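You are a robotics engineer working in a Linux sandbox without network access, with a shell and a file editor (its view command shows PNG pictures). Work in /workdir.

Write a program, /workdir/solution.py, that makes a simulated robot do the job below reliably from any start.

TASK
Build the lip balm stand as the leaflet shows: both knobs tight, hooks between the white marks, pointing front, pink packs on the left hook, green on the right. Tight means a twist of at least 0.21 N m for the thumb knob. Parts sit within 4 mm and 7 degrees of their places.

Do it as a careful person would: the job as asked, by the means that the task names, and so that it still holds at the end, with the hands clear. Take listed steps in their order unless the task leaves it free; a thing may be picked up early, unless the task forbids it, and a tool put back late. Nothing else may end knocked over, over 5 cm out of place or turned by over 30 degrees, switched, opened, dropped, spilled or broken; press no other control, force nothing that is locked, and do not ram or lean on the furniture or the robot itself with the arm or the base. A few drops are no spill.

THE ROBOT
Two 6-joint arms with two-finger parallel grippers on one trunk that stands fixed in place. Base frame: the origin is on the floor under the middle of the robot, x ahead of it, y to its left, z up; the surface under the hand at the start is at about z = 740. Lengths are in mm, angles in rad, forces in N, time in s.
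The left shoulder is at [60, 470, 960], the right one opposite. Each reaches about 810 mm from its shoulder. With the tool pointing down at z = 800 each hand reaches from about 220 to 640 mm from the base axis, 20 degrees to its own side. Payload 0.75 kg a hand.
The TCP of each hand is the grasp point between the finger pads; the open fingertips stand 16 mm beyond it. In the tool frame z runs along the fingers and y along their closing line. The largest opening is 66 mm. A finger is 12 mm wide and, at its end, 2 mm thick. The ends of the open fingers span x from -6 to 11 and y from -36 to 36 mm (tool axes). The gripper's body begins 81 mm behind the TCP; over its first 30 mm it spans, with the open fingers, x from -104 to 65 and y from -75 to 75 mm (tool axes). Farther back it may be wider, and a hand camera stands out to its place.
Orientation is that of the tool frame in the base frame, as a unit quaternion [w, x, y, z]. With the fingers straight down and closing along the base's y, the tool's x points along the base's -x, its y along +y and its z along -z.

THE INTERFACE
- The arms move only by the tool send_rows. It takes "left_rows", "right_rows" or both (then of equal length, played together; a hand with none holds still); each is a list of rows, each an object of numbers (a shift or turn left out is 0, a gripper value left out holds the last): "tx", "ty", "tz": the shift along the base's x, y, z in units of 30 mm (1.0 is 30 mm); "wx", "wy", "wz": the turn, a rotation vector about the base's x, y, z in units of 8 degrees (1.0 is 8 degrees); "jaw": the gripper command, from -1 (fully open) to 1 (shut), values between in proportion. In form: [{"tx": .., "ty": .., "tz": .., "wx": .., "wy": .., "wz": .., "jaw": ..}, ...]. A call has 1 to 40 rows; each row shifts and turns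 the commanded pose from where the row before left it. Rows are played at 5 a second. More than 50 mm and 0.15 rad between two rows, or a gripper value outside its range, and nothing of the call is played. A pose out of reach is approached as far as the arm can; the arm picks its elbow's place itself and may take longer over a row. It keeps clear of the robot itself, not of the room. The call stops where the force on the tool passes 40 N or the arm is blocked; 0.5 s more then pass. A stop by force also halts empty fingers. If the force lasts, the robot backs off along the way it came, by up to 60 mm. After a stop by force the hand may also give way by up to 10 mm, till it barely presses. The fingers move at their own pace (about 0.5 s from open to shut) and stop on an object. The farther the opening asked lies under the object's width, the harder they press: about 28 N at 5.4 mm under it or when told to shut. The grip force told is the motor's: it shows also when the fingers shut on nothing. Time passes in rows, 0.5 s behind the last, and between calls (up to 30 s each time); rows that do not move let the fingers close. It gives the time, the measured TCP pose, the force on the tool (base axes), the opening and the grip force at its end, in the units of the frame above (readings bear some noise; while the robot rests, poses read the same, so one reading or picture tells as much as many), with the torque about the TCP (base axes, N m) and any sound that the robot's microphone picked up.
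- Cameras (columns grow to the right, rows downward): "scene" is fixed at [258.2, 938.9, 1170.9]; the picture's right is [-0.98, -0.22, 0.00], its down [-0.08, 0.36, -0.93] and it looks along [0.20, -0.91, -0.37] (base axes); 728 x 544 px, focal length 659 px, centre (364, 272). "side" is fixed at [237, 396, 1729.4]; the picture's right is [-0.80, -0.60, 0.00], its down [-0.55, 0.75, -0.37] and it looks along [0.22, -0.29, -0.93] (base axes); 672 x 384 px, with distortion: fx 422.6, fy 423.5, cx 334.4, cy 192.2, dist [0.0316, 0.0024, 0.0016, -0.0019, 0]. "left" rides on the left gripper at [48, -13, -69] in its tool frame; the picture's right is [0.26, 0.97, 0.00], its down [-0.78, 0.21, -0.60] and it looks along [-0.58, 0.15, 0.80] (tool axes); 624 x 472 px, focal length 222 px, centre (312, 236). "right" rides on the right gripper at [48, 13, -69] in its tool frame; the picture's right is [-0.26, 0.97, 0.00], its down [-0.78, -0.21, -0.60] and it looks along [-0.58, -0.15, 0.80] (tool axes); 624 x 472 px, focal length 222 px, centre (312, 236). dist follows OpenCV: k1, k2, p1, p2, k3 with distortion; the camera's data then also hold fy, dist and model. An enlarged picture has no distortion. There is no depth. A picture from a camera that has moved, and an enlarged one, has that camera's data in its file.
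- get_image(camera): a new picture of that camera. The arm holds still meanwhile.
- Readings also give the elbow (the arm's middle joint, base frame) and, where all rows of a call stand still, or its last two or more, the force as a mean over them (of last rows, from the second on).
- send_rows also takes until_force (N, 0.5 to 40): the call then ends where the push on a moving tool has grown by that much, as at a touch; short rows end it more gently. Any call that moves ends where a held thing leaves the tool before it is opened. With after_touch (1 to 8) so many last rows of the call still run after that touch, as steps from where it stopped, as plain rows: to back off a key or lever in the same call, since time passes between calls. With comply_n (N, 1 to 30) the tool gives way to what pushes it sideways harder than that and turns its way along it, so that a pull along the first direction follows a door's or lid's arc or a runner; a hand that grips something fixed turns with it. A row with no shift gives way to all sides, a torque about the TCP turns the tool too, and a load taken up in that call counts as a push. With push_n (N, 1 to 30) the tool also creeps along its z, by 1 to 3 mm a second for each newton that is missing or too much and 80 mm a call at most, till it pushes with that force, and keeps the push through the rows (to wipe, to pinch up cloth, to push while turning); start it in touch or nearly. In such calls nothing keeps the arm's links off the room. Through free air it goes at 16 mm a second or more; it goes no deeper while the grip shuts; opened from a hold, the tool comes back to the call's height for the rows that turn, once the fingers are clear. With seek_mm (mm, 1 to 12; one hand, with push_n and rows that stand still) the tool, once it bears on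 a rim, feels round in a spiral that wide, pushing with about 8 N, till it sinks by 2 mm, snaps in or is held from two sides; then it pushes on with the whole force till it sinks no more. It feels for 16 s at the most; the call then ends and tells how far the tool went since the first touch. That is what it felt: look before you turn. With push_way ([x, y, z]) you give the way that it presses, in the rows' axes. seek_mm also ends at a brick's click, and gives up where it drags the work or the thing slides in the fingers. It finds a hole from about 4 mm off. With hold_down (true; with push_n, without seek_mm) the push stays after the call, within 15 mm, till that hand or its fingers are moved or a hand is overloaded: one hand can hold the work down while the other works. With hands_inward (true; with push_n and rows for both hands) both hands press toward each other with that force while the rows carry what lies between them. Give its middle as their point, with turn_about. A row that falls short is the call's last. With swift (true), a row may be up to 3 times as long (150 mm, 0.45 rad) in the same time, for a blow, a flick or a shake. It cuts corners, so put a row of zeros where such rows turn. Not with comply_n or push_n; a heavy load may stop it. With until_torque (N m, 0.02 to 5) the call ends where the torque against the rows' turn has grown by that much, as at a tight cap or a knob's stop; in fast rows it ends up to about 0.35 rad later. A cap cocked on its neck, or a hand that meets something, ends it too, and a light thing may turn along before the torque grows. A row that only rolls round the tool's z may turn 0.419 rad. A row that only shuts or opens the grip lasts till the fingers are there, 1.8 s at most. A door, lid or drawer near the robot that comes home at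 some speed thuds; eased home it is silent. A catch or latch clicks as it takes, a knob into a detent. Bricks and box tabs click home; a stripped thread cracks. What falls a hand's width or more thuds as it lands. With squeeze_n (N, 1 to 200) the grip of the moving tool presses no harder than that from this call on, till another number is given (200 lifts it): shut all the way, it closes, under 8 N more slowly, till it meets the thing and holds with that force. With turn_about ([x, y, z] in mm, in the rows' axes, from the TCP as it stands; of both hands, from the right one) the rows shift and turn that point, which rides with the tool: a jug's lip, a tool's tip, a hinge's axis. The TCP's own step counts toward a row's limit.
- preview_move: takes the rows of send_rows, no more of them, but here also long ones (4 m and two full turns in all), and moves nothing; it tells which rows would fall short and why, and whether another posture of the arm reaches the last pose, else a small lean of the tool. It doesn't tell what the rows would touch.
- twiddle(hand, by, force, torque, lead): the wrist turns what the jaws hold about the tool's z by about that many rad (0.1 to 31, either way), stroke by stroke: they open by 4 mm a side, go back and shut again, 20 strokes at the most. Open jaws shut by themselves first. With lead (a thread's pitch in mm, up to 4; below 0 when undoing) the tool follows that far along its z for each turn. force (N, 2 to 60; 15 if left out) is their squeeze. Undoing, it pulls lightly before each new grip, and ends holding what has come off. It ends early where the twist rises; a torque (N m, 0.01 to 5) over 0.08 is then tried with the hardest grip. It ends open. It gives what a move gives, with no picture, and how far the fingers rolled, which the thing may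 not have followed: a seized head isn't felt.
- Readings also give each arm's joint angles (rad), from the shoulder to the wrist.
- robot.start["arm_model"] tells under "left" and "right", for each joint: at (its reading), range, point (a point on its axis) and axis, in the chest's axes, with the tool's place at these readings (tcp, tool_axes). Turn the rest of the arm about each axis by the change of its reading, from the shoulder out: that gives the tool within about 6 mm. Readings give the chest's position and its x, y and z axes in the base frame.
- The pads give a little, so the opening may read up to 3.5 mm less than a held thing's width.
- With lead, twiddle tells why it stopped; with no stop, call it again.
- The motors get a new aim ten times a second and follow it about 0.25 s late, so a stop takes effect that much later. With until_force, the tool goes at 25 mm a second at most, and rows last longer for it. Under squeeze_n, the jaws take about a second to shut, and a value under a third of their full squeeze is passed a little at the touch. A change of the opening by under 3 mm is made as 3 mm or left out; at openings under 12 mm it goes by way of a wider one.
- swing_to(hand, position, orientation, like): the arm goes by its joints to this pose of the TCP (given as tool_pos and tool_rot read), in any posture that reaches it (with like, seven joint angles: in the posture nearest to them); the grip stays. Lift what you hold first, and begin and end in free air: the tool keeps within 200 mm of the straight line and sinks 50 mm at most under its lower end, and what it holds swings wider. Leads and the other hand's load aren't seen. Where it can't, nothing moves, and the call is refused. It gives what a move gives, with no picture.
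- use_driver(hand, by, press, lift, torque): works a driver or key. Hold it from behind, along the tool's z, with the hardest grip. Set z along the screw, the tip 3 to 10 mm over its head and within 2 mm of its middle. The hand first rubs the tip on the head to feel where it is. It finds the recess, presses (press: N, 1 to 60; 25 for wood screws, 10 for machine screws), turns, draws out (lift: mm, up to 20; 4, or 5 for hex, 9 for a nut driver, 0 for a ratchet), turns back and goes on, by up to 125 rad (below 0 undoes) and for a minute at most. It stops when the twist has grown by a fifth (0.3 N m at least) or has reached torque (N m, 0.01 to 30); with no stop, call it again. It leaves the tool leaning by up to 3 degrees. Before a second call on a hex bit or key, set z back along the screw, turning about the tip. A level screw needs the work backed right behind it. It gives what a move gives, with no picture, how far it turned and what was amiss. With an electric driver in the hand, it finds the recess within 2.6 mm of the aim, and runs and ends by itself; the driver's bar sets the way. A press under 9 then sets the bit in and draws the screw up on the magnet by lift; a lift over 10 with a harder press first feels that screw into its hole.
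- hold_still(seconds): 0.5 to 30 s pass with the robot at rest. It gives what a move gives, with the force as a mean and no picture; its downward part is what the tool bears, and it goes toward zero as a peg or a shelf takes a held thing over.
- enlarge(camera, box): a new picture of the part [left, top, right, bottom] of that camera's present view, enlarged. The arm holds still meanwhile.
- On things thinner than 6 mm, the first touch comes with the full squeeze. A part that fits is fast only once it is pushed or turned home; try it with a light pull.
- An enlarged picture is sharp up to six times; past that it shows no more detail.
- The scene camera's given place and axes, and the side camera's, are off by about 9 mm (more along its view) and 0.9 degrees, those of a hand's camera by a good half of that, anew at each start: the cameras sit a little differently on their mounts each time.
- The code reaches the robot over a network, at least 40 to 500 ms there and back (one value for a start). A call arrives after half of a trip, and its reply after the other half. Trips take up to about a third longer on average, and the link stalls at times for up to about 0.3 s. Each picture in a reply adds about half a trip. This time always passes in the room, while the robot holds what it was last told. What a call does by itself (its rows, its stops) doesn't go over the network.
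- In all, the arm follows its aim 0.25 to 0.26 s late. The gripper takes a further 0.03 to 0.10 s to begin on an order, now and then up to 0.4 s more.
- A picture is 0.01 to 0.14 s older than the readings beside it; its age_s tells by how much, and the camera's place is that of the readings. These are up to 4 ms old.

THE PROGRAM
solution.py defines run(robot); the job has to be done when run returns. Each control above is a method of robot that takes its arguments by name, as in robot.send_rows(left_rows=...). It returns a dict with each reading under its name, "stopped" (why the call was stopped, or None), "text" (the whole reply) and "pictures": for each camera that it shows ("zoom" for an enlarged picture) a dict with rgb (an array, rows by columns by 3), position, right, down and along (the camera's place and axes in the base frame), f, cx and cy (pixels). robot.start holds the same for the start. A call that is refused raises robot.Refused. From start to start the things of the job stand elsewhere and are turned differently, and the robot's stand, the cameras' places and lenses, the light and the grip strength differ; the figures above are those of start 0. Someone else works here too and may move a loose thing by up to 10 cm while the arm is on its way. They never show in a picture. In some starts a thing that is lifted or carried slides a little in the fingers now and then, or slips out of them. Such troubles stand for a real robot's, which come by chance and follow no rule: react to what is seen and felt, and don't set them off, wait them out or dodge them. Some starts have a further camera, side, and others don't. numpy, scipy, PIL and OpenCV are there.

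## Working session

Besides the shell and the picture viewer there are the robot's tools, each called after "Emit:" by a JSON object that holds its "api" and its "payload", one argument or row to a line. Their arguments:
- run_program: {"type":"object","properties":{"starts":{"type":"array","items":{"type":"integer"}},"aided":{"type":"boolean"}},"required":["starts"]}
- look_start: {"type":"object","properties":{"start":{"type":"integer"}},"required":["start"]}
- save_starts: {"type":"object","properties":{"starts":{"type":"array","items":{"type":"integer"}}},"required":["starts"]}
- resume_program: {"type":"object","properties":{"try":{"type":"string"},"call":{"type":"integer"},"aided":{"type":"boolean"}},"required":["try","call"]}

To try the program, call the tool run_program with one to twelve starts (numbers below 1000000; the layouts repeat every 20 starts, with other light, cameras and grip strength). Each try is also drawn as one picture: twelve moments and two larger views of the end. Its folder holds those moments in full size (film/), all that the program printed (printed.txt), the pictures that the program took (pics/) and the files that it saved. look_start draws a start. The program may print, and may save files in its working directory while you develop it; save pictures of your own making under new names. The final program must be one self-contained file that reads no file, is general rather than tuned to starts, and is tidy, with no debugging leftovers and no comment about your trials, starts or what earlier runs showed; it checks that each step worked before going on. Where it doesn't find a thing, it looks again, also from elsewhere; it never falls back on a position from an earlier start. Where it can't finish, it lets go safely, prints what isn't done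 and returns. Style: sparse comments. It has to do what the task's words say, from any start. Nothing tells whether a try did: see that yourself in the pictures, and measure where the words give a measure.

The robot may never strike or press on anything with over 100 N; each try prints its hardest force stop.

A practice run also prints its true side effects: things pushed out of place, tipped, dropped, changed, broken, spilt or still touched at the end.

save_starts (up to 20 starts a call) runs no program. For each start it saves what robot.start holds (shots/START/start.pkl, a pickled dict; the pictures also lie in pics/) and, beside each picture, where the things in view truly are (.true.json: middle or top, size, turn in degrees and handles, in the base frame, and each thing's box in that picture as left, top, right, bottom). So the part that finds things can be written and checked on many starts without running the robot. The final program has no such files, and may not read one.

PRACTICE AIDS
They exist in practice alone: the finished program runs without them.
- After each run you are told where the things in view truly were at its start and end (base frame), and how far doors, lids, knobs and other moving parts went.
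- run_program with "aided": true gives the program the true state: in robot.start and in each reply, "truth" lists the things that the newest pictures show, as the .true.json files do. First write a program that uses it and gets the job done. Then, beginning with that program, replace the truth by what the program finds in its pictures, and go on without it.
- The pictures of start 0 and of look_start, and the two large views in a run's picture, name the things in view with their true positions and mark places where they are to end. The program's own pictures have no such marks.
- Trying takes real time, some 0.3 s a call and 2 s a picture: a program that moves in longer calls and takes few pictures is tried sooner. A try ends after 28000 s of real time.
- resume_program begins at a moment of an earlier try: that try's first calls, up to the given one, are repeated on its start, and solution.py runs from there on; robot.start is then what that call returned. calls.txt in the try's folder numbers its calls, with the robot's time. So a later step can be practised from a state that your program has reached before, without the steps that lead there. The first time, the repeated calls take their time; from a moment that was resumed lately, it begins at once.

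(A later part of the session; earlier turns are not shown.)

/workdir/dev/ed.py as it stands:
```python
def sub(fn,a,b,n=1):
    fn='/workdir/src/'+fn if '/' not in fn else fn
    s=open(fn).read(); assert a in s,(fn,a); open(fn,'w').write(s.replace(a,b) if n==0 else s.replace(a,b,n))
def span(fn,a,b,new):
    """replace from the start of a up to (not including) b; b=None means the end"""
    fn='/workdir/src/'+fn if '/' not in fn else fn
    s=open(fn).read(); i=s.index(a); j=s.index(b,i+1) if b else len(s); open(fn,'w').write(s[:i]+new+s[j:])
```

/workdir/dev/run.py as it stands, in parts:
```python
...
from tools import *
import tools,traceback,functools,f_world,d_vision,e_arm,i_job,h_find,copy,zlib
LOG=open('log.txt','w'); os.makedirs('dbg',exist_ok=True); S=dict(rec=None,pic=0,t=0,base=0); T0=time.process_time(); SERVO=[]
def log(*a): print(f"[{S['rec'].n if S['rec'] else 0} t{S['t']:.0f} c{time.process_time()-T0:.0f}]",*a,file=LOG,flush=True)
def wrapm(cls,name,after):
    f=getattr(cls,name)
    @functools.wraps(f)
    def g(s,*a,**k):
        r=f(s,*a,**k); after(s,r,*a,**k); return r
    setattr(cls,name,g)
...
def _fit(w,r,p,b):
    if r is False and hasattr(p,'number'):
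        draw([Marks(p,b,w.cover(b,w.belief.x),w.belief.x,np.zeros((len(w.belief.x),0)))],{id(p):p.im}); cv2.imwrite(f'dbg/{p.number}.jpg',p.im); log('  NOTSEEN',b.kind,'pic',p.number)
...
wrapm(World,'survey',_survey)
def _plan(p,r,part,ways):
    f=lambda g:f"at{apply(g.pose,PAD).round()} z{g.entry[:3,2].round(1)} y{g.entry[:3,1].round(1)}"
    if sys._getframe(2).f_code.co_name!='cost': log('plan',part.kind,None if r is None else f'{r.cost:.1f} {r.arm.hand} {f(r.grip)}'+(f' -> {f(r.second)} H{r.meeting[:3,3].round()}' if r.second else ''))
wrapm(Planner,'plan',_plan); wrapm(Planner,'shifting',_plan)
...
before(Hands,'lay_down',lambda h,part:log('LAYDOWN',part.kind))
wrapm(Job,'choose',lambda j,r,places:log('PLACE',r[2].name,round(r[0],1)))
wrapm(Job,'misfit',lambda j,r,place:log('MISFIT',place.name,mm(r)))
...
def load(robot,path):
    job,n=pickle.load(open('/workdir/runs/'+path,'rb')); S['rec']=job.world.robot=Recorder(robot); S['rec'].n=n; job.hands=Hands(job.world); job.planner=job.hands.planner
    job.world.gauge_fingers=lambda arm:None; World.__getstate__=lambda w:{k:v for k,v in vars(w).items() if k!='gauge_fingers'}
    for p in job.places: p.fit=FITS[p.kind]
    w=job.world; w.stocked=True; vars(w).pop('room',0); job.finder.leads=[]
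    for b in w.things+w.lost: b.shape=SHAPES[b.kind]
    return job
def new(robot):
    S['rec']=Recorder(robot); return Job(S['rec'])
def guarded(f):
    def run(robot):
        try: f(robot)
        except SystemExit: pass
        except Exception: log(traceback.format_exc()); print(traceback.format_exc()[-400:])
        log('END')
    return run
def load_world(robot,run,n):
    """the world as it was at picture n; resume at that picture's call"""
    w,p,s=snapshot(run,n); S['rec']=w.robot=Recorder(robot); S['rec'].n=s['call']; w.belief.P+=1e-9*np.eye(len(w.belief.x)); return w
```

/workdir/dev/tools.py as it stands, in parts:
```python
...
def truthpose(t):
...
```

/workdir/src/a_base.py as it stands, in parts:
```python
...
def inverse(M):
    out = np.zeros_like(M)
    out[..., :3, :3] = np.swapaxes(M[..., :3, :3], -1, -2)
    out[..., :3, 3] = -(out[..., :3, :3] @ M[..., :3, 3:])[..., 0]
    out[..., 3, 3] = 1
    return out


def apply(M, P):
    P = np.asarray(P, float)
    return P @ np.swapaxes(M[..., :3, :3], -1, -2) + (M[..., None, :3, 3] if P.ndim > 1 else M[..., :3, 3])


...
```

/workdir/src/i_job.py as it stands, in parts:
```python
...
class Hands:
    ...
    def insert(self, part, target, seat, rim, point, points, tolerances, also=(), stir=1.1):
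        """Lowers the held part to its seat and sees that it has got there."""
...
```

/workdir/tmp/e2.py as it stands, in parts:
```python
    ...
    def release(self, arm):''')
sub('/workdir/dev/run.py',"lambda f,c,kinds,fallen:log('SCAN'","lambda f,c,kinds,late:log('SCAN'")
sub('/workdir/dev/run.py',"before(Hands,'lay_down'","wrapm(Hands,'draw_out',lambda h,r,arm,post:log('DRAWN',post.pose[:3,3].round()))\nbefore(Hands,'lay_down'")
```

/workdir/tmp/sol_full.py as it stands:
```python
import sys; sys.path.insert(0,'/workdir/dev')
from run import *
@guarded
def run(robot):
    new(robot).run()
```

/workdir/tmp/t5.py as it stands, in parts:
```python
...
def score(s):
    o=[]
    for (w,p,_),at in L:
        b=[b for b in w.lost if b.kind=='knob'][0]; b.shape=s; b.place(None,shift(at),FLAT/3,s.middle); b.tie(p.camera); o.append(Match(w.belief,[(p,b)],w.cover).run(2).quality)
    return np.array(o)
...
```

```bash
cd /workdir && cat dev/tools.py && cat dev/stock.sh dev/ev.sh dev/seg.sh dev/build.py
```

```text
"""dev helpers: truth, recording, drawing"""
import sys,pickle,os,time; sys.path.insert(0,'/workdir/src')
from j_main import *
np.set_printoptions(precision=2,suppress=True,linewidth=200)
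def campose(p): return frame(rotation(turn_of(np.c_[p['right'],p['down'],p['along']])),p['position'])
def truthpose(t):
    n=t['name'];c=np.array(t['centre']);R=rotation(Z*t.get('yaw',0)*DEG)
    if n=='stand foot': return 'foot',frame(R,[c[0],c[1],740])
    if n=='cross bar': return 'bar',frame(R,[c[0],c[1],c[2]-10])
    if n=='thumb knob': return 'knob',frame(R,[c[0],c[1],740 if c[2]<755 else c[2]-10.5])
    if n=='parts block': return 'block',frame(R,[c[0],c[1],740])
    if n=='pump rack': return 'rack',frame(np.eye(3),[c[0],c[1],740])
    if n=='square post':
        if t['tilt']>45: R=R@rotation(-X*np.pi/2)
        return 'post',frame(R,c-R@[0,0,112])
    if n=='display hook': return 'hook',frame(R,c+R@[0,44,9])
    if n=='lip balm pack': return 'pack',frame(R,c-R@[0,0,57.5])
    return None,None
def things(truth):
    o=[truthpose(t) for t in truth]; o=[(n,M) for n,M in o if n]; names=[n for n,M in o]
    if 'block' not in names and names.count('pack')==4:
        P=[M for n,M in o if n=='pack']; c=np.mean([M[:3,3] for M in P],0)+P[0][:3,:3]@[0,90,0]; o.append(('block',frame(P[0][:3,:3],[c[0],c[1],740])))
    if 'rack' not in names:
        pu=[t['centre'] for t in truth if t['name']=='lotion pump']
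        if pu: o.append(('rack',shift(min(p[0] for p in pu)+75,pu[0][1]+6,740)))
    blk=[M for n,M in o if n=='block']; out=[]
    for n,M in o:
        if n=='pack':
            if not blk: continue
            c=apply(inverse(blk[0]),M[:3,3]); n='pink' if (c[0]<0)==(c[1]<-90) else 'green'
        out.append((n,M))
    return out
def draw(marks,ims=None):
    ims={} if ims is None else ims
    for m in marks:
        im=ims.setdefault(id(m.picture),m.picture.rgb[...,::-1].copy())
        for x,h in zip(m.pixel,getattr(m,'hits',np.zeros(len(m.pixel)))): cv2.circle(im,tuple(np.round(x*8).astype(int)),8,(0,255,0) if h>.5 else (0,200,255) if h>.2 else (0,0,255),-1,cv2.LINE_AA,3)
    return list(ims.values())
def montage(ims,fn='/workdir/tmp/a.png',n=3,sc=1):
    ims=[cv2.resize(i,(624,472)) for i in ims]; ims=ims+[ims[0]*0]*(-len(ims)%n)
    cv2.imwrite(fn,cv2.resize(np.vstack([np.hstack(ims[i:i+n]) for i in range(0,len(ims),n)]),None,fx=sc,fy=sc,interpolation=cv2.INTER_AREA))
class Recorder:
    """logs every call's text to talk.txt"""
    def __init__(s,robot):
        s._r=robot; s.start=robot.start; s.Refused=robot.Refused; s.n=0; s._f=open('talk.txt','w'); s.truth=robot.start.get('truth'); s.last=None
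    def __getattr__(s,name):
        fn=getattr(s._r,name)
        def call(**k):
            s.n+=1; s._f.write(f"## {s.n} {name} { {a:(len(v) if a.endswith('_rows') else v) for a,v in k.items()} }\n")
            try: r=fn(**k)
            except s.Refused as e: s._f.write(f'REFUSED {e}\n'); s._f.flush(); raise
            if name not in('enlarge','get_image'): s._f.write(r['text']+'\n'); s.last=r
            s._f.flush(); s.truth=r.get('truth') or s.truth
            return r
        return call
def mm(d): return '['+' '.join(f'{v:.1f}' for v in d[:3])+' | '+' '.join(f'{v/DEG:.1f}' for v in d[3:])+']'
TN=dict(foot='stand foot',bar='cross bar',knob='thumb knob',block='parts block',rack='pump rack',post='square post',hook='display hook',pink='lip balm pack',green='lip balm pack')
def _get(b): return {k:v for k,v in vars(b).items() if k!='shape'}
def _set(b,d): vars(b).update(d); b.shape=SHAPES.get(b.kind)
Body.__getstate__=_get; Body.__setstate__=_set
def snapshot(run,n):
    """the world before picture n of a run, and the picture"""
    import glob
    d=glob.glob(f'/workdir/runs/{run}')[0]; s=pickle.load(open(f'{d}/dbg/{n}.pkl','rb')); w=s['world']; P=w.belief.P.astype(float); w.belief.P=(P+P.T)/2
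    s['rgb']=cv2.imread(sorted((f for f in glob.glob(f"{d}/pics/*.png") if '/000_' not in f),key=lambda f:int(f.split('/')[-1].split('_')[0]))[n-1])[...,::-1].copy(); return w,Picture(s,s['camera']),s
#!/bin/bash
for d in /workdir/runs/$1*; do echo "${d##*/} $(tail -1 $d/log.txt | cut -d']' -f1)] scans $(grep -c SCAN $d/log.txt) $(grep -h 'FOUND\|PROBE.*False\|NOTSEEN\|TROUBLE' $d/log.txt | cut -d']' -f2- | sed 's/ FOUND \([a-z]*\) \[[^]]*\] [-0-9.]* /\1/; s/  */ /g; s/\[ /[/; s/\.[0-9]*//g' | tr '\n' ' ')"; done
#!/bin/bash
# ev.sh RUN [pattern]: events of all starts
for d in /workdir/runs/$1*; do echo "== ${d##*/} $(tail -1 $d/log.txt | cut -d']' -f1)]"; grep -h "${2:-TROUBLE\|STOP\|SOUND\|TRUTH\|DRAG\|sink False\|Error\|REPLACED\|ADDED}" $d/log.txt | cut -c1-${3:-190} | head -${4:-12}; done
#!/bin/bash
# seg.sh RUN from to [exclude] [width]
awk -F'[[ ]' -v a=$2 -v b=$3 '$2>=a && $2<=b' /workdir/runs/$1/log.txt | sed 's/ t[0-9]* c[0-9]*\]/]/; s/  */ /g' | grep -v "${4:-zzzz}" | cut -c1-${5:-120} | uniq
"""concatenates src/*.py into the one-file program; usage: build.py [out]"""
import glob,re,sys,ast
parts=[]
for fn in sorted(glob.glob('/workdir/src/[a-z]_*.py')):
    s=open(fn).read()
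    if parts: s=re.sub(r'^(from [a-z]_\w+ import \*|import heapq|from collections import namedtuple)\n','',s,flags=re.M)
    parts.append(s.strip('\n'))
s='\n\n\n'.join(parts)+'\n'
s=s.replace('import itertools\n','import heapq\nimport itertools\nfrom collections import namedtuple\n',1)
ast.parse(s); out=sys.argv[1] if len(sys.argv)>1 else '/workdir/solution.py'
open(out,'w').write(s); print(out,s.count('\n'),'lines; longest',max(map(len,s.split('\n'))))
```

```bash
cd /workdir && ls runs | tail -30; ls runs/032_start22 | head -30; cat runs/032_start22/printed.txt | head; ls runs/032_start22/film
```

```text
031_start11
031_start12
031_start13
031_start19
031_start2
031_start4
032_start21
032_start22
032_start24
032_start26
032_start28
032_start30
032_start31
032_start32
032_start35
032_start36
032_start37
032_start38
033_start21
034_start21
035_start21
035_start24
035_start28
035_start36
035_start37
035_start38
036_start21
036_start24
036_start37
036_start38
calls.txt
ck_0.pkl
ck_1.pkl
ck_10.pkl
ck_11.pkl
ck_2.pkl
ck_3.pkl
ck_4.pkl
ck_5.pkl
ck_6.pkl
ck_7.pkl
ck_8.pkl
ck_9.pkl
dbg
film
film.png
log.txt
pics
printed.txt
solution.py
talk.txt
The stand is built.
00_0s.png
01_51s.png
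02_96s.png
03_163s.png
04_261s.png
05_419s.png
06_575s.png
07_750s.png
08_931s.png
09_1147s.png
10_1420s.png
11_1672s.png
```

```bash
cd /workdir && python3 - <<'E'
import sys; sys.path.insert(0,'dev')
from ed import *
sub('dev/run.py',"if r is False and hasattr(p,'number'):","if r<0 and hasattr(p,'number'):")
sub('dev/run.py',"def _plan(p,r,part,ways):","def _plan(p,r,part,ways,*least):")
sub('dev/run.py',"if sys._getframe(2).f_code.co_name!='cost':","if sys._getframe(2).f_code.co_name not in('cost','plan'):")
sub('dev/run.py',"    w=job.world; w.stocked=True; vars(w).pop('room',0); job.finder.leads=[]\n","    w=job.world; w.stocked=True; vars(w).pop('room',0); job.finder.leads=[]; fresh(w)\n")
sub('dev/run.py',"def new(robot):","def fresh(w): vars(w).setdefault('surprises',0); vars(w).setdefault('cameras',[w.scene]+[a.camera for a in w.arms])\ndef new(robot):")
sub('dev/run.py',"w.belief.P+=1e-9*np.eye(len(w.belief.x)); return w","w.belief.P+=1e-9*np.eye(len(w.belief.x)); fresh(w); return w")
sub('dev/run.py',"wrapm(Job,'choose'","wrapm(Hands,'lift',lambda h,r,part,astride:astride and log('LIFTED'))\nwrapm(Job,'choose'")
E
cat src/h_find.py
```

```text
from g_plan import *

# ---------------------------------------------------------------- finding things

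CELL, WINDOW = 1.5, 180
TILES = [np.array([x, y, TABLE]) for x, ys in ((450, (-130, 200, 440)), (360, (330, 70, -200)), (570, (400, 150, -100, -330))) for y in ys]
PATCH = np.array(list(itertools.product((-150, -50, 50, 150), (-150, -50, 50, 150), [0])))
FLAT, FALLEN = np.array([5, 5, 0.1, 0.001, 0.001, 0.05]), np.array([5, 5, 5, 0.1, 0.1, 0.08])
ON_RAIL, IN_SLOT = np.array([3, 0.5, 0.5, 0.03, 0.01, 0.02]), np.array([1.5, 1.5, 1, 0.05, 0.02, 0.02])


def silhouette(shape, rest, count=90):
    """Points of the outline as seen from above, with the direction (0 to 15) in which each edge faces."""
    found = []
    for lean in circle(140, 4) + [30, 40, 400]:
        eye = apply(inverse(rest), lean)
        a, b, out, visible, polarity = shape.lines(eye)
        along, out = (b - a) @ rest[:3, :3].T, out @ rest[:3, :3].T
        lengths = np.sqrt(norm(along)) * shape.edges[:, 14] * visible * (polarity != 0) * (np.abs(unit(along)[:, 2]) < 0.5)
        at = np.interp(np.linspace(0.01, lengths.sum() - 0.01, count // 4), np.r_[0, np.cumsum(lengths)], np.arange(len(a) + 1))
        k, share = at.astype(int), at[:, None] % 1
        points = a[k] + (b - a)[k] * share
        normal = np.cross(along[k], Z)
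        normal *= np.sign((normal * out[k]).sum(1) * polarity[k])[:, None]
        shown = ~hidden(points, eye, shape.solids, -0.05)
        found.append(np.c_[apply(rest, points), np.arctan2(normal[:, 1], normal[:, 0]) * 8 / np.pi][shown])
    return np.concatenate(found)


class Plot:
    """A picture laid out flat on the table round a centre, less what is known to be there."""

    def __init__(self, world, picture, centre):
        self.picture, self.centre, self.maps, x = picture, centre, {}, world.belief.x
        ground = picture.ground(np.mgrid[0:picture.size[1]:6, 0:picture.size[0]:6][::-1].transpose(1, 2, 0) + 2.5)

        def clear_of(solids):
            covered = hidden(ground.reshape(-1, 3), picture.camera.pose[:3, 3], solids, 2).reshape(ground.shape[:2])
            return cv2.resize(1 - covered.astype(np.float32), tuple(picture.size))

        self.open = clear_of([solid for arm in world.arms for solid in arm.solids(x)])
        self.unlike = {tone: clear_of([solid for body in world.things if body.shape.tone == tone
                                       for solid in carried(body.shape.solids, body.pose)]) for tone in (None, *TONES)}
        weights = (self.open[2::6, 2::6] > 0.5) * 1.0 + (np.abs(ground[..., :2] - [420, 100]) < [160, 450]).all(-1)
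        self.table = np.median(picture.log[2::6, 2::6][weights == weights.max()], 0)
        for body in world.things:
            for pixel in Marks(picture, body, world.cover(body, x), x, np.zeros((len(x), 0)), 2000).pixel:
                cv2.circle(self.open, tuple(map(int, pixel.round())), 4, 0, -1)

    def tinge(self, colours, tone):
        return np.clip((self.table - colours) @ TONES.get(tone, 0 * X) / (1.2 if tone == "dark" else 0.4), 0, 1).astype(np.float32)

    def stands_out(self, marks, solids):
        """Whether a coloured thing shows its colour along its outline, or a bright one two sides with the table beyond."""
        picture, tone, outer = marks.picture, marks.body.shape.tone, marks.polarity > 0
        at = (marks.pixel + marks.normal * marks.scale[:, None] * (-2 if tone else 5))[outer]
        colours = picture.log[tuple(np.clip(at, 0, picture.size - 1).astype(int).T[::-1])]
        if tone:
            return (self.tinge(colours, tone) > 0.35).sum() > 0.5 * len(at)
        side = marks.normal @ np.linalg.eigh(marks.normal.T @ marks.normal)[1][:, 1] > 0
        closed = all(marks.hits[outer & k].sum() > 0.35 * (outer & k).sum() for k in (side, ~side))
        change = (colours - self.table)[~hidden(picture.ground(at), picture.camera.pose[:3, 3], solids, 2)]
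        return closed and ((np.abs(change.mean(1) + 0.1) < 0.45) & (np.ptp(change, axis=1) < 0.15)).sum() >= 0.7 * len(change)

    def layers(self, tone, height, reach):
        """The maps of edges at this height, and last that of the tone."""
        if (tone, height, reach) not in self.maps:
            steps, picture = np.arange(-WINDOW, WINDOW) * CELL, self.picture
            points = self.centre + np.dstack([*np.meshgrid(steps, steps), np.full((len(steps),) * 2, height)])
            at = picture.pixel(apply(inverse(picture.camera.pose), points)).astype(np.float32)
            flat = cv2.remap(picture.log, at, None, cv2.INTER_LINEAR, borderMode=cv2.BORDER_REPLICATE)
            mask = cv2.remap(self.open * self.unlike[tone], at, None, cv2.INTER_LINEAR)
            tinge = self.tinge(flat, tone)
            tinge = (tinge - 0.8 * cv2.blur(tinge, (10 * reach ** 2 + 1,) * 2)) * mask
            maps = np.r_[edge_maps(flat, tone, reach, 2 * picture.grain, mask), [tinge]]
            self.maps[tone, height, reach] = np.pad(maps[:, ::2, ::2], ((0, 0), (60, 60), (60, 60)))
        return self.maps[tone, height, reach]

    def guesses(self, shape, rest, count):
        """The likeliest poses of the shape, resting in this way, with their scores."""
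        marks, scores = silhouette(shape, rest), []
        inner = apply(rest, shape.balls[np.linspace(0, len(shape.balls) - 1, 25).astype(int), :3])
        marks, reach = np.r_[marks, np.c_[inner, np.full(25, np.nan)]], 4 if np.ptp(marks[:, :2], axis=0).min() > 55 else 2
        turns = np.linspace(0, 2 * np.pi, 16 + int(2 * norm(marks[:, :2]).max() / reach), endpoint=False)
        for turn in turns:
            cells, total = (apply(spin(turn * Z), marks[:, :3])[:, :2] / CELL / 2 + 60).round().astype(int), 0
            ways = np.nan_to_num((marks[:, 3] + turn * 8 / np.pi).round() % 16, nan=16).astype(int)
            for (u, v), height, way in zip(cells, 6 * (marks[:, 2] / 6).round(), ways):
                total = total + self.layers(shape.tone, height, reach)[way, v:v + WINDOW, u:u + WINDOW]
            scores.append(total / len(marks))
        best, turns, found = np.max(scores, 0), turns[np.argmax(scores, 0)], []
        for _ in range(count):
            v, u = np.unravel_index(best.argmax(), best.shape)
            place = shift(self.centre + CELL * np.array([2 * u - WINDOW, 2 * v - WINDOW, 0]))
            found.append((best[v, u], place @ spin(turns[v, u] * Z) @ rest))
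            cv2.circle(best, (int(u), int(v)), 2 * reach + 1, -1, -1)
        return found


class Lead(namedtuple("Lead", "kind pose centre clear")):
    """A place where a lost thing has been glimpsed or clearly seen."""

    def bears_out(self, body, pose):
        along = self.pose[:3, 0] @ pose[:3, 0]
        near = norm(apply(pose, body.shape.middle)[:2] - self.centre[:2]) < 35
        return self.clear and self.kind == body.kind and near and (abs(along) if self.kind == "rack" else along) > 0.98


class Finder:
    def __init__(self, world):
        self.world, self.eyes, self.leads = world, [], []

    def rate(self, plot, picture, body, pose, sigmas):
        """How well the body fits near this pose, its pose then, and the match."""
        world, balls = self.world, body.shape.balls
        body.place(None, pose, sigmas, body.shape.middle)
        body.tie(picture.camera)
        match = Match(world.belief, [(picture, body)], world.cover).run(2)
        pose, camera, cover = body.state(match.x)[0], picture.camera.state(match.x)[0], world.cover(body, match.x)
        points = apply(pose, balls[:, :3])
        shown = picture.inside(apply(inverse(camera), points)) & ~hidden(points, camera[:3, 3], cover)
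        others = [(ALOFT @ M, half) for M, half in world.blocks(world.members(body), room=False)]
        likely = (match.count >= 12 and match.quality > 0.2 and plot.stands_out(match.marks[0], cover)
                  and block_gap(moved_balls(ALOFT @ pose, balls * [1, 1, 1, 0]), others) > -1)
        return match.quality * likely * min(1, shown.mean() / 0.7), pose, match

    def spot(self, plot, body, late):
        """Looks for a lost body in the plot, and once more closely at what might be it. A large one has to be seen twice."""
        world, camera, middle = self.world, plot.picture.camera, body.shape.middle
        sigmas = 2.2 * FLAT if body.kind in LARGE else FALLEN if late or body.kind in ("hook", *PACKS) else FLAT

        def rank(picture, poses):
            return sorted((self.rate(plot, picture, body, pose, sigmas)[:2] for pose in poses), key=lambda entry: -entry[0])

        rests = RESTS[body.kind][:None if late or world.stocked else 1]
        guesses = sorted((guess for rest in rests for guess in plot.guesses(body.shape, rest, 6)), key=lambda guess: -guess[0])
        poses = [pose for score, pose in guesses[:8] if score > 0.06]
        poses = [pose for quality, pose in rank(plot.picture, poses)[:5] if quality > 0.3]
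        while poses:
            middles = apply(np.array(poses), middle)
            near, picture = norm(middles - middles[0]) < 45, world.snap(camera, apply(poses[0], body.shape.corners), 35)
            pose = rank(picture, itertools.compress(poses, near))[0][1]
            (quality, pose), (rival, _) = rank(picture, [pose, spin(np.pi * Z, apply(pose, middle)) @ pose])
            clear = quality > (0.5 if body.shape.tone else 0.58)
            clear &= quality > rival + 0.1 or body.kind not in ("foot", "block", "post")
            if clear and (body.kind not in LARGE or any(lead.bears_out(body, pose) for lead in self.leads)):
                self.rate(plot, picture, body, pose, sigmas)[2].accept()
                world.admit(body)
                return True
            if quality > 0.42:
                self.leads.append(Lead(body.kind, pose, apply(pose, middle) * [1, 1, 0] + TABLE * Z, clear))
            if clear:
                break
            poses = list(itertools.compress(poses, ~near))
        return False

    def scan(self, centre, kinds, late):
        """Looks down on the table round centre for lost things of these kinds."""
        world, points = self.world, centre + PATCH
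        arm = world.nearest(centre)
        views = world.viewpoints(arm, points, self.eyes[-12:], 1, steep=(1.05, 1.55))
        if not len(views):
            return
        world.travel(arm, views[0], 66)
        picture, plot, failed = world.snap(arm.camera, points, 100), None, []
        self.eyes.append(arm.camera.pose[:3, 3])
        for body in world.all(*LARGE):
            world.fit(picture, body)
        for body in sorted(world.lost, key=lambda body: list(NAMES).index(body.kind)):
            if body.kind in kinds and body.kind not in failed and (body.kind != "rack" or world.all("block")):
                plot = plot or Plot(world, picture, centre)
                if self.spot(plot, body, late):
                    plot = None
                else:
                    failed.append(body.kind)

    def sweep(self, kinds, near):
        """Scans the table twice over, beginning near a point and following leads, till nothing of these kinds is lost."""
        tiles = [near * [1, 1, 0] + TABLE * Z] + sorted(TILES, key=lambda tile: norm(tile - near))
        tiles, scanned, self.leads = tiles * 2, [], []
        while lost := [body.kind for body in self.world.lost if body.kind in kinds]:
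            leads = [lead.centre for lead in sorted(self.leads, key=lambda lead: not lead.clear) if lead.kind in lost
                     and sum(norm(lead.centre - centre) < 70 for centre in scanned) < (4 if lead.clear else 1)]
            if not leads and not tiles:
                raise Trouble("the %s can't be found" % NAMES[lost[0]])
            scanned.append(leads[0] if leads else tiles.pop(0))
            self.scan(scanned[-1], kinds, len(tiles) <= len(TILES))

    def probe(self, body, parent, local, sigmas, pivot=0 * Z):
        """Looks whether a lost body is at this seat."""
        world = self.world
        body.place(parent, local, sigmas, pivot)
        world.admit(body)
        try:
            world.survey(body, parent, outline(body), tolerance(3, 3, 6, 6), world.nearest(body.pose[:3, 3]), 2)
        except Trouble as trouble:
            world.forget(body)
            if trouble.body is not body:
                raise
        return body in world.things

    def search_block(self, block):
        """Looks for lost hooks on the block's rail and for lost packs in its slots."""
        world = self.world
        seats = [(shift(x, 120, 56), ON_RAIL, ["hook"]) for x in (-HOOK_X, HOOK_X)]
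        seats += [(shift(x, y, 3.5), IN_SLOT, PACKS[::1 if (x < 0) == (y < -90) else -1]) for y in (-122, -57) for x in (-HOOK_X, HOOK_X)]
        for seat, sigmas, kinds in seats:
            for kind in kinds:
                vacant = not any(thing.parent is block and norm(gap(thing.seat, seat)) < 20 for thing in world.things)
                for body in [body for body in world.lost if body.kind == kind and vacant][:1]:
                    self.probe(body, block, seat, sigmas)

    def acquaint(self):
        """Lets every camera see the foot and the block, till they agree where things are."""
        world = self.world
        for _ in range(3):
            surprises = world.surprises
            for body in world.all("block") + world.all("foot"):
                for arm in world.arms:
                    for posture in world.viewpoints(arm, outline(body), [arm.camera.pose[:3, 3]], 1, steep=(0.7, 1.2)):
                        world.travel(arm, posture)
                        world.fit(world.snap(arm.camera, outline(body)), body)
                world.fit(world.snap(world.scene, outline(body)), body)
            if world.surprises == surprises:
                return
            for camera in world.cameras:
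                camera.distrust(0.8)
            for body in world.things:
                body.loosen(FLAT)

    def take_stock(self, near=None):
        """Finds all that is lost, beginning near where it was last believed to be."""
        world = self.world
        self.sweep(LARGE, TILES[0] if near is None else near)
        if not world.stocked:
            self.acquaint()
        self.search_block(world.all("block")[0])
        self.sweep(NAMES, outline(*world.all("foot", "rack")).mean(0) if near is None else near)
        world.stocked = True
```

```bash
cd /workdir && python3 - <<'E'
import sys; sys.path.insert(0,'dev')
from ed import *
sub('dev/run.py',"        log('END')\n","""        try: score()
        except Exception: log(traceback.format_exc())
        log('END')
""")
sub('dev/run.py',"def guarded(f):","""def score():
    r=S['rec']
    if not r.truth: return
    T=r.get_image(camera='scene').get('truth') or []; F=[t for t in T if t['name']=='stand foot']
    if not F: return
    json.dump(T,open('end.json','w')); Fi=inverse(truthpose(F[0])[1]); out=[]
    for n in ('square post','cross bar','thumb knob','display hook','lip balm pack'):
        out.append(n.split()[-1]+' '+' '.join(sorted(f"{apply(Fi,np.array(t['centre'],float)).round(1)}y{(t.get('yaw',0)-F[0]['yaw']+180)%360-180:.0f}t{t.get('tilt',0):.0f}" for t in T if t['name']==n)))
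    log('SCORE',re.sub(' +',' ',' | '.join(out)))
def guarded(f):""")
sub('dev/run.py',"import tools,traceback","import json,re,tools,traceback")
E
cp tmp/sol_full.py solution.py; cd /workdir/tmp && OMP_NUM_THREADS=1 python3 -c "
import sys; sys.path.insert(0,'/workdir/dev')
from run import *
print('ok')"; python3 -m pyflakes --version 2>&1 | head -1; cat /workdir/shots/0/pics/000_scene.true.json | head -c 1500
```

```text
ok
python3.13: No module named pyflakes
{"time_s": 0.0, "things": [{"name": "stand foot", "centre": [512.0, 185.0, 764.0], "size": [232.0, 150.0, 48.0], "yaw": 170.0, "tilt": 0, "foot_top_z": [740.0, 788.0], "box": [188, 280, 395, 381]}, {"name": "square post", "centre": [547.0, 328.0, 748.0], "size": [16.0, 16.0, 224.0], "yaw": -93.0, "tilt": 90, "foot_top_z": [740.0, 756.0], "box": [147, 366, 321, 406]}, {"name": "square post", "centre": [543.0, 402.0, 748.0], "size": [16.0, 16.0, 224.0], "yaw": -101.0, "tilt": 90, "foot_top_z": [740.0, 756.0], "box": [270, 456, 293, 462]}, {"name": "cross bar", "centre": [342.0, 163.0, 750.0], "size": [217.0, 20.0, 20.0], "yaw": -91.0, "tilt": 0, "foot_top_z": [740.0, 760.0], "box": [401, 296, 441, 388]}, {"name": "display hook", "centre": [572.0, -56.0, 787.0], "size": [24.0, 99.0, 23.0], "yaw": -83.0, "tilt": 2, "foot_top_z": [774.0, 800.0], "box": [273, 230, 332, 248]}, {"name": "lip balm pack", "centre": [375.0, -80.0, 801.0], "size": [52.0, 19.0, 115.0], "yaw": -83.0, "tilt": 3, "foot_top_z": [744.0, 859.0], "box": [419, 199, 431, 270]}, {"name": "lip balm pack", "centre": [449.0, -156.0, 801.0], "size": [52.0, 19.0, 115.0], "yaw": -83.0, "tilt": 3, "foot_top_z": [744.0, 859.0], "box": [386, 184, 395, 243]}, {"name": "display hook", "centre": [582.0, -140.0, 787.0], "size": [24.0, 99.0, 23.0], "yaw": -83.0, "tilt":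 2, "foot_top_z": [774.0, 800.0], "box": [284, 215, 339, 231]}, {"name": "lip balm pack", "centre": [385.0, -163.0, 801.0], "size": [52.0, 19.0, 115.0], "yaw": -8
```

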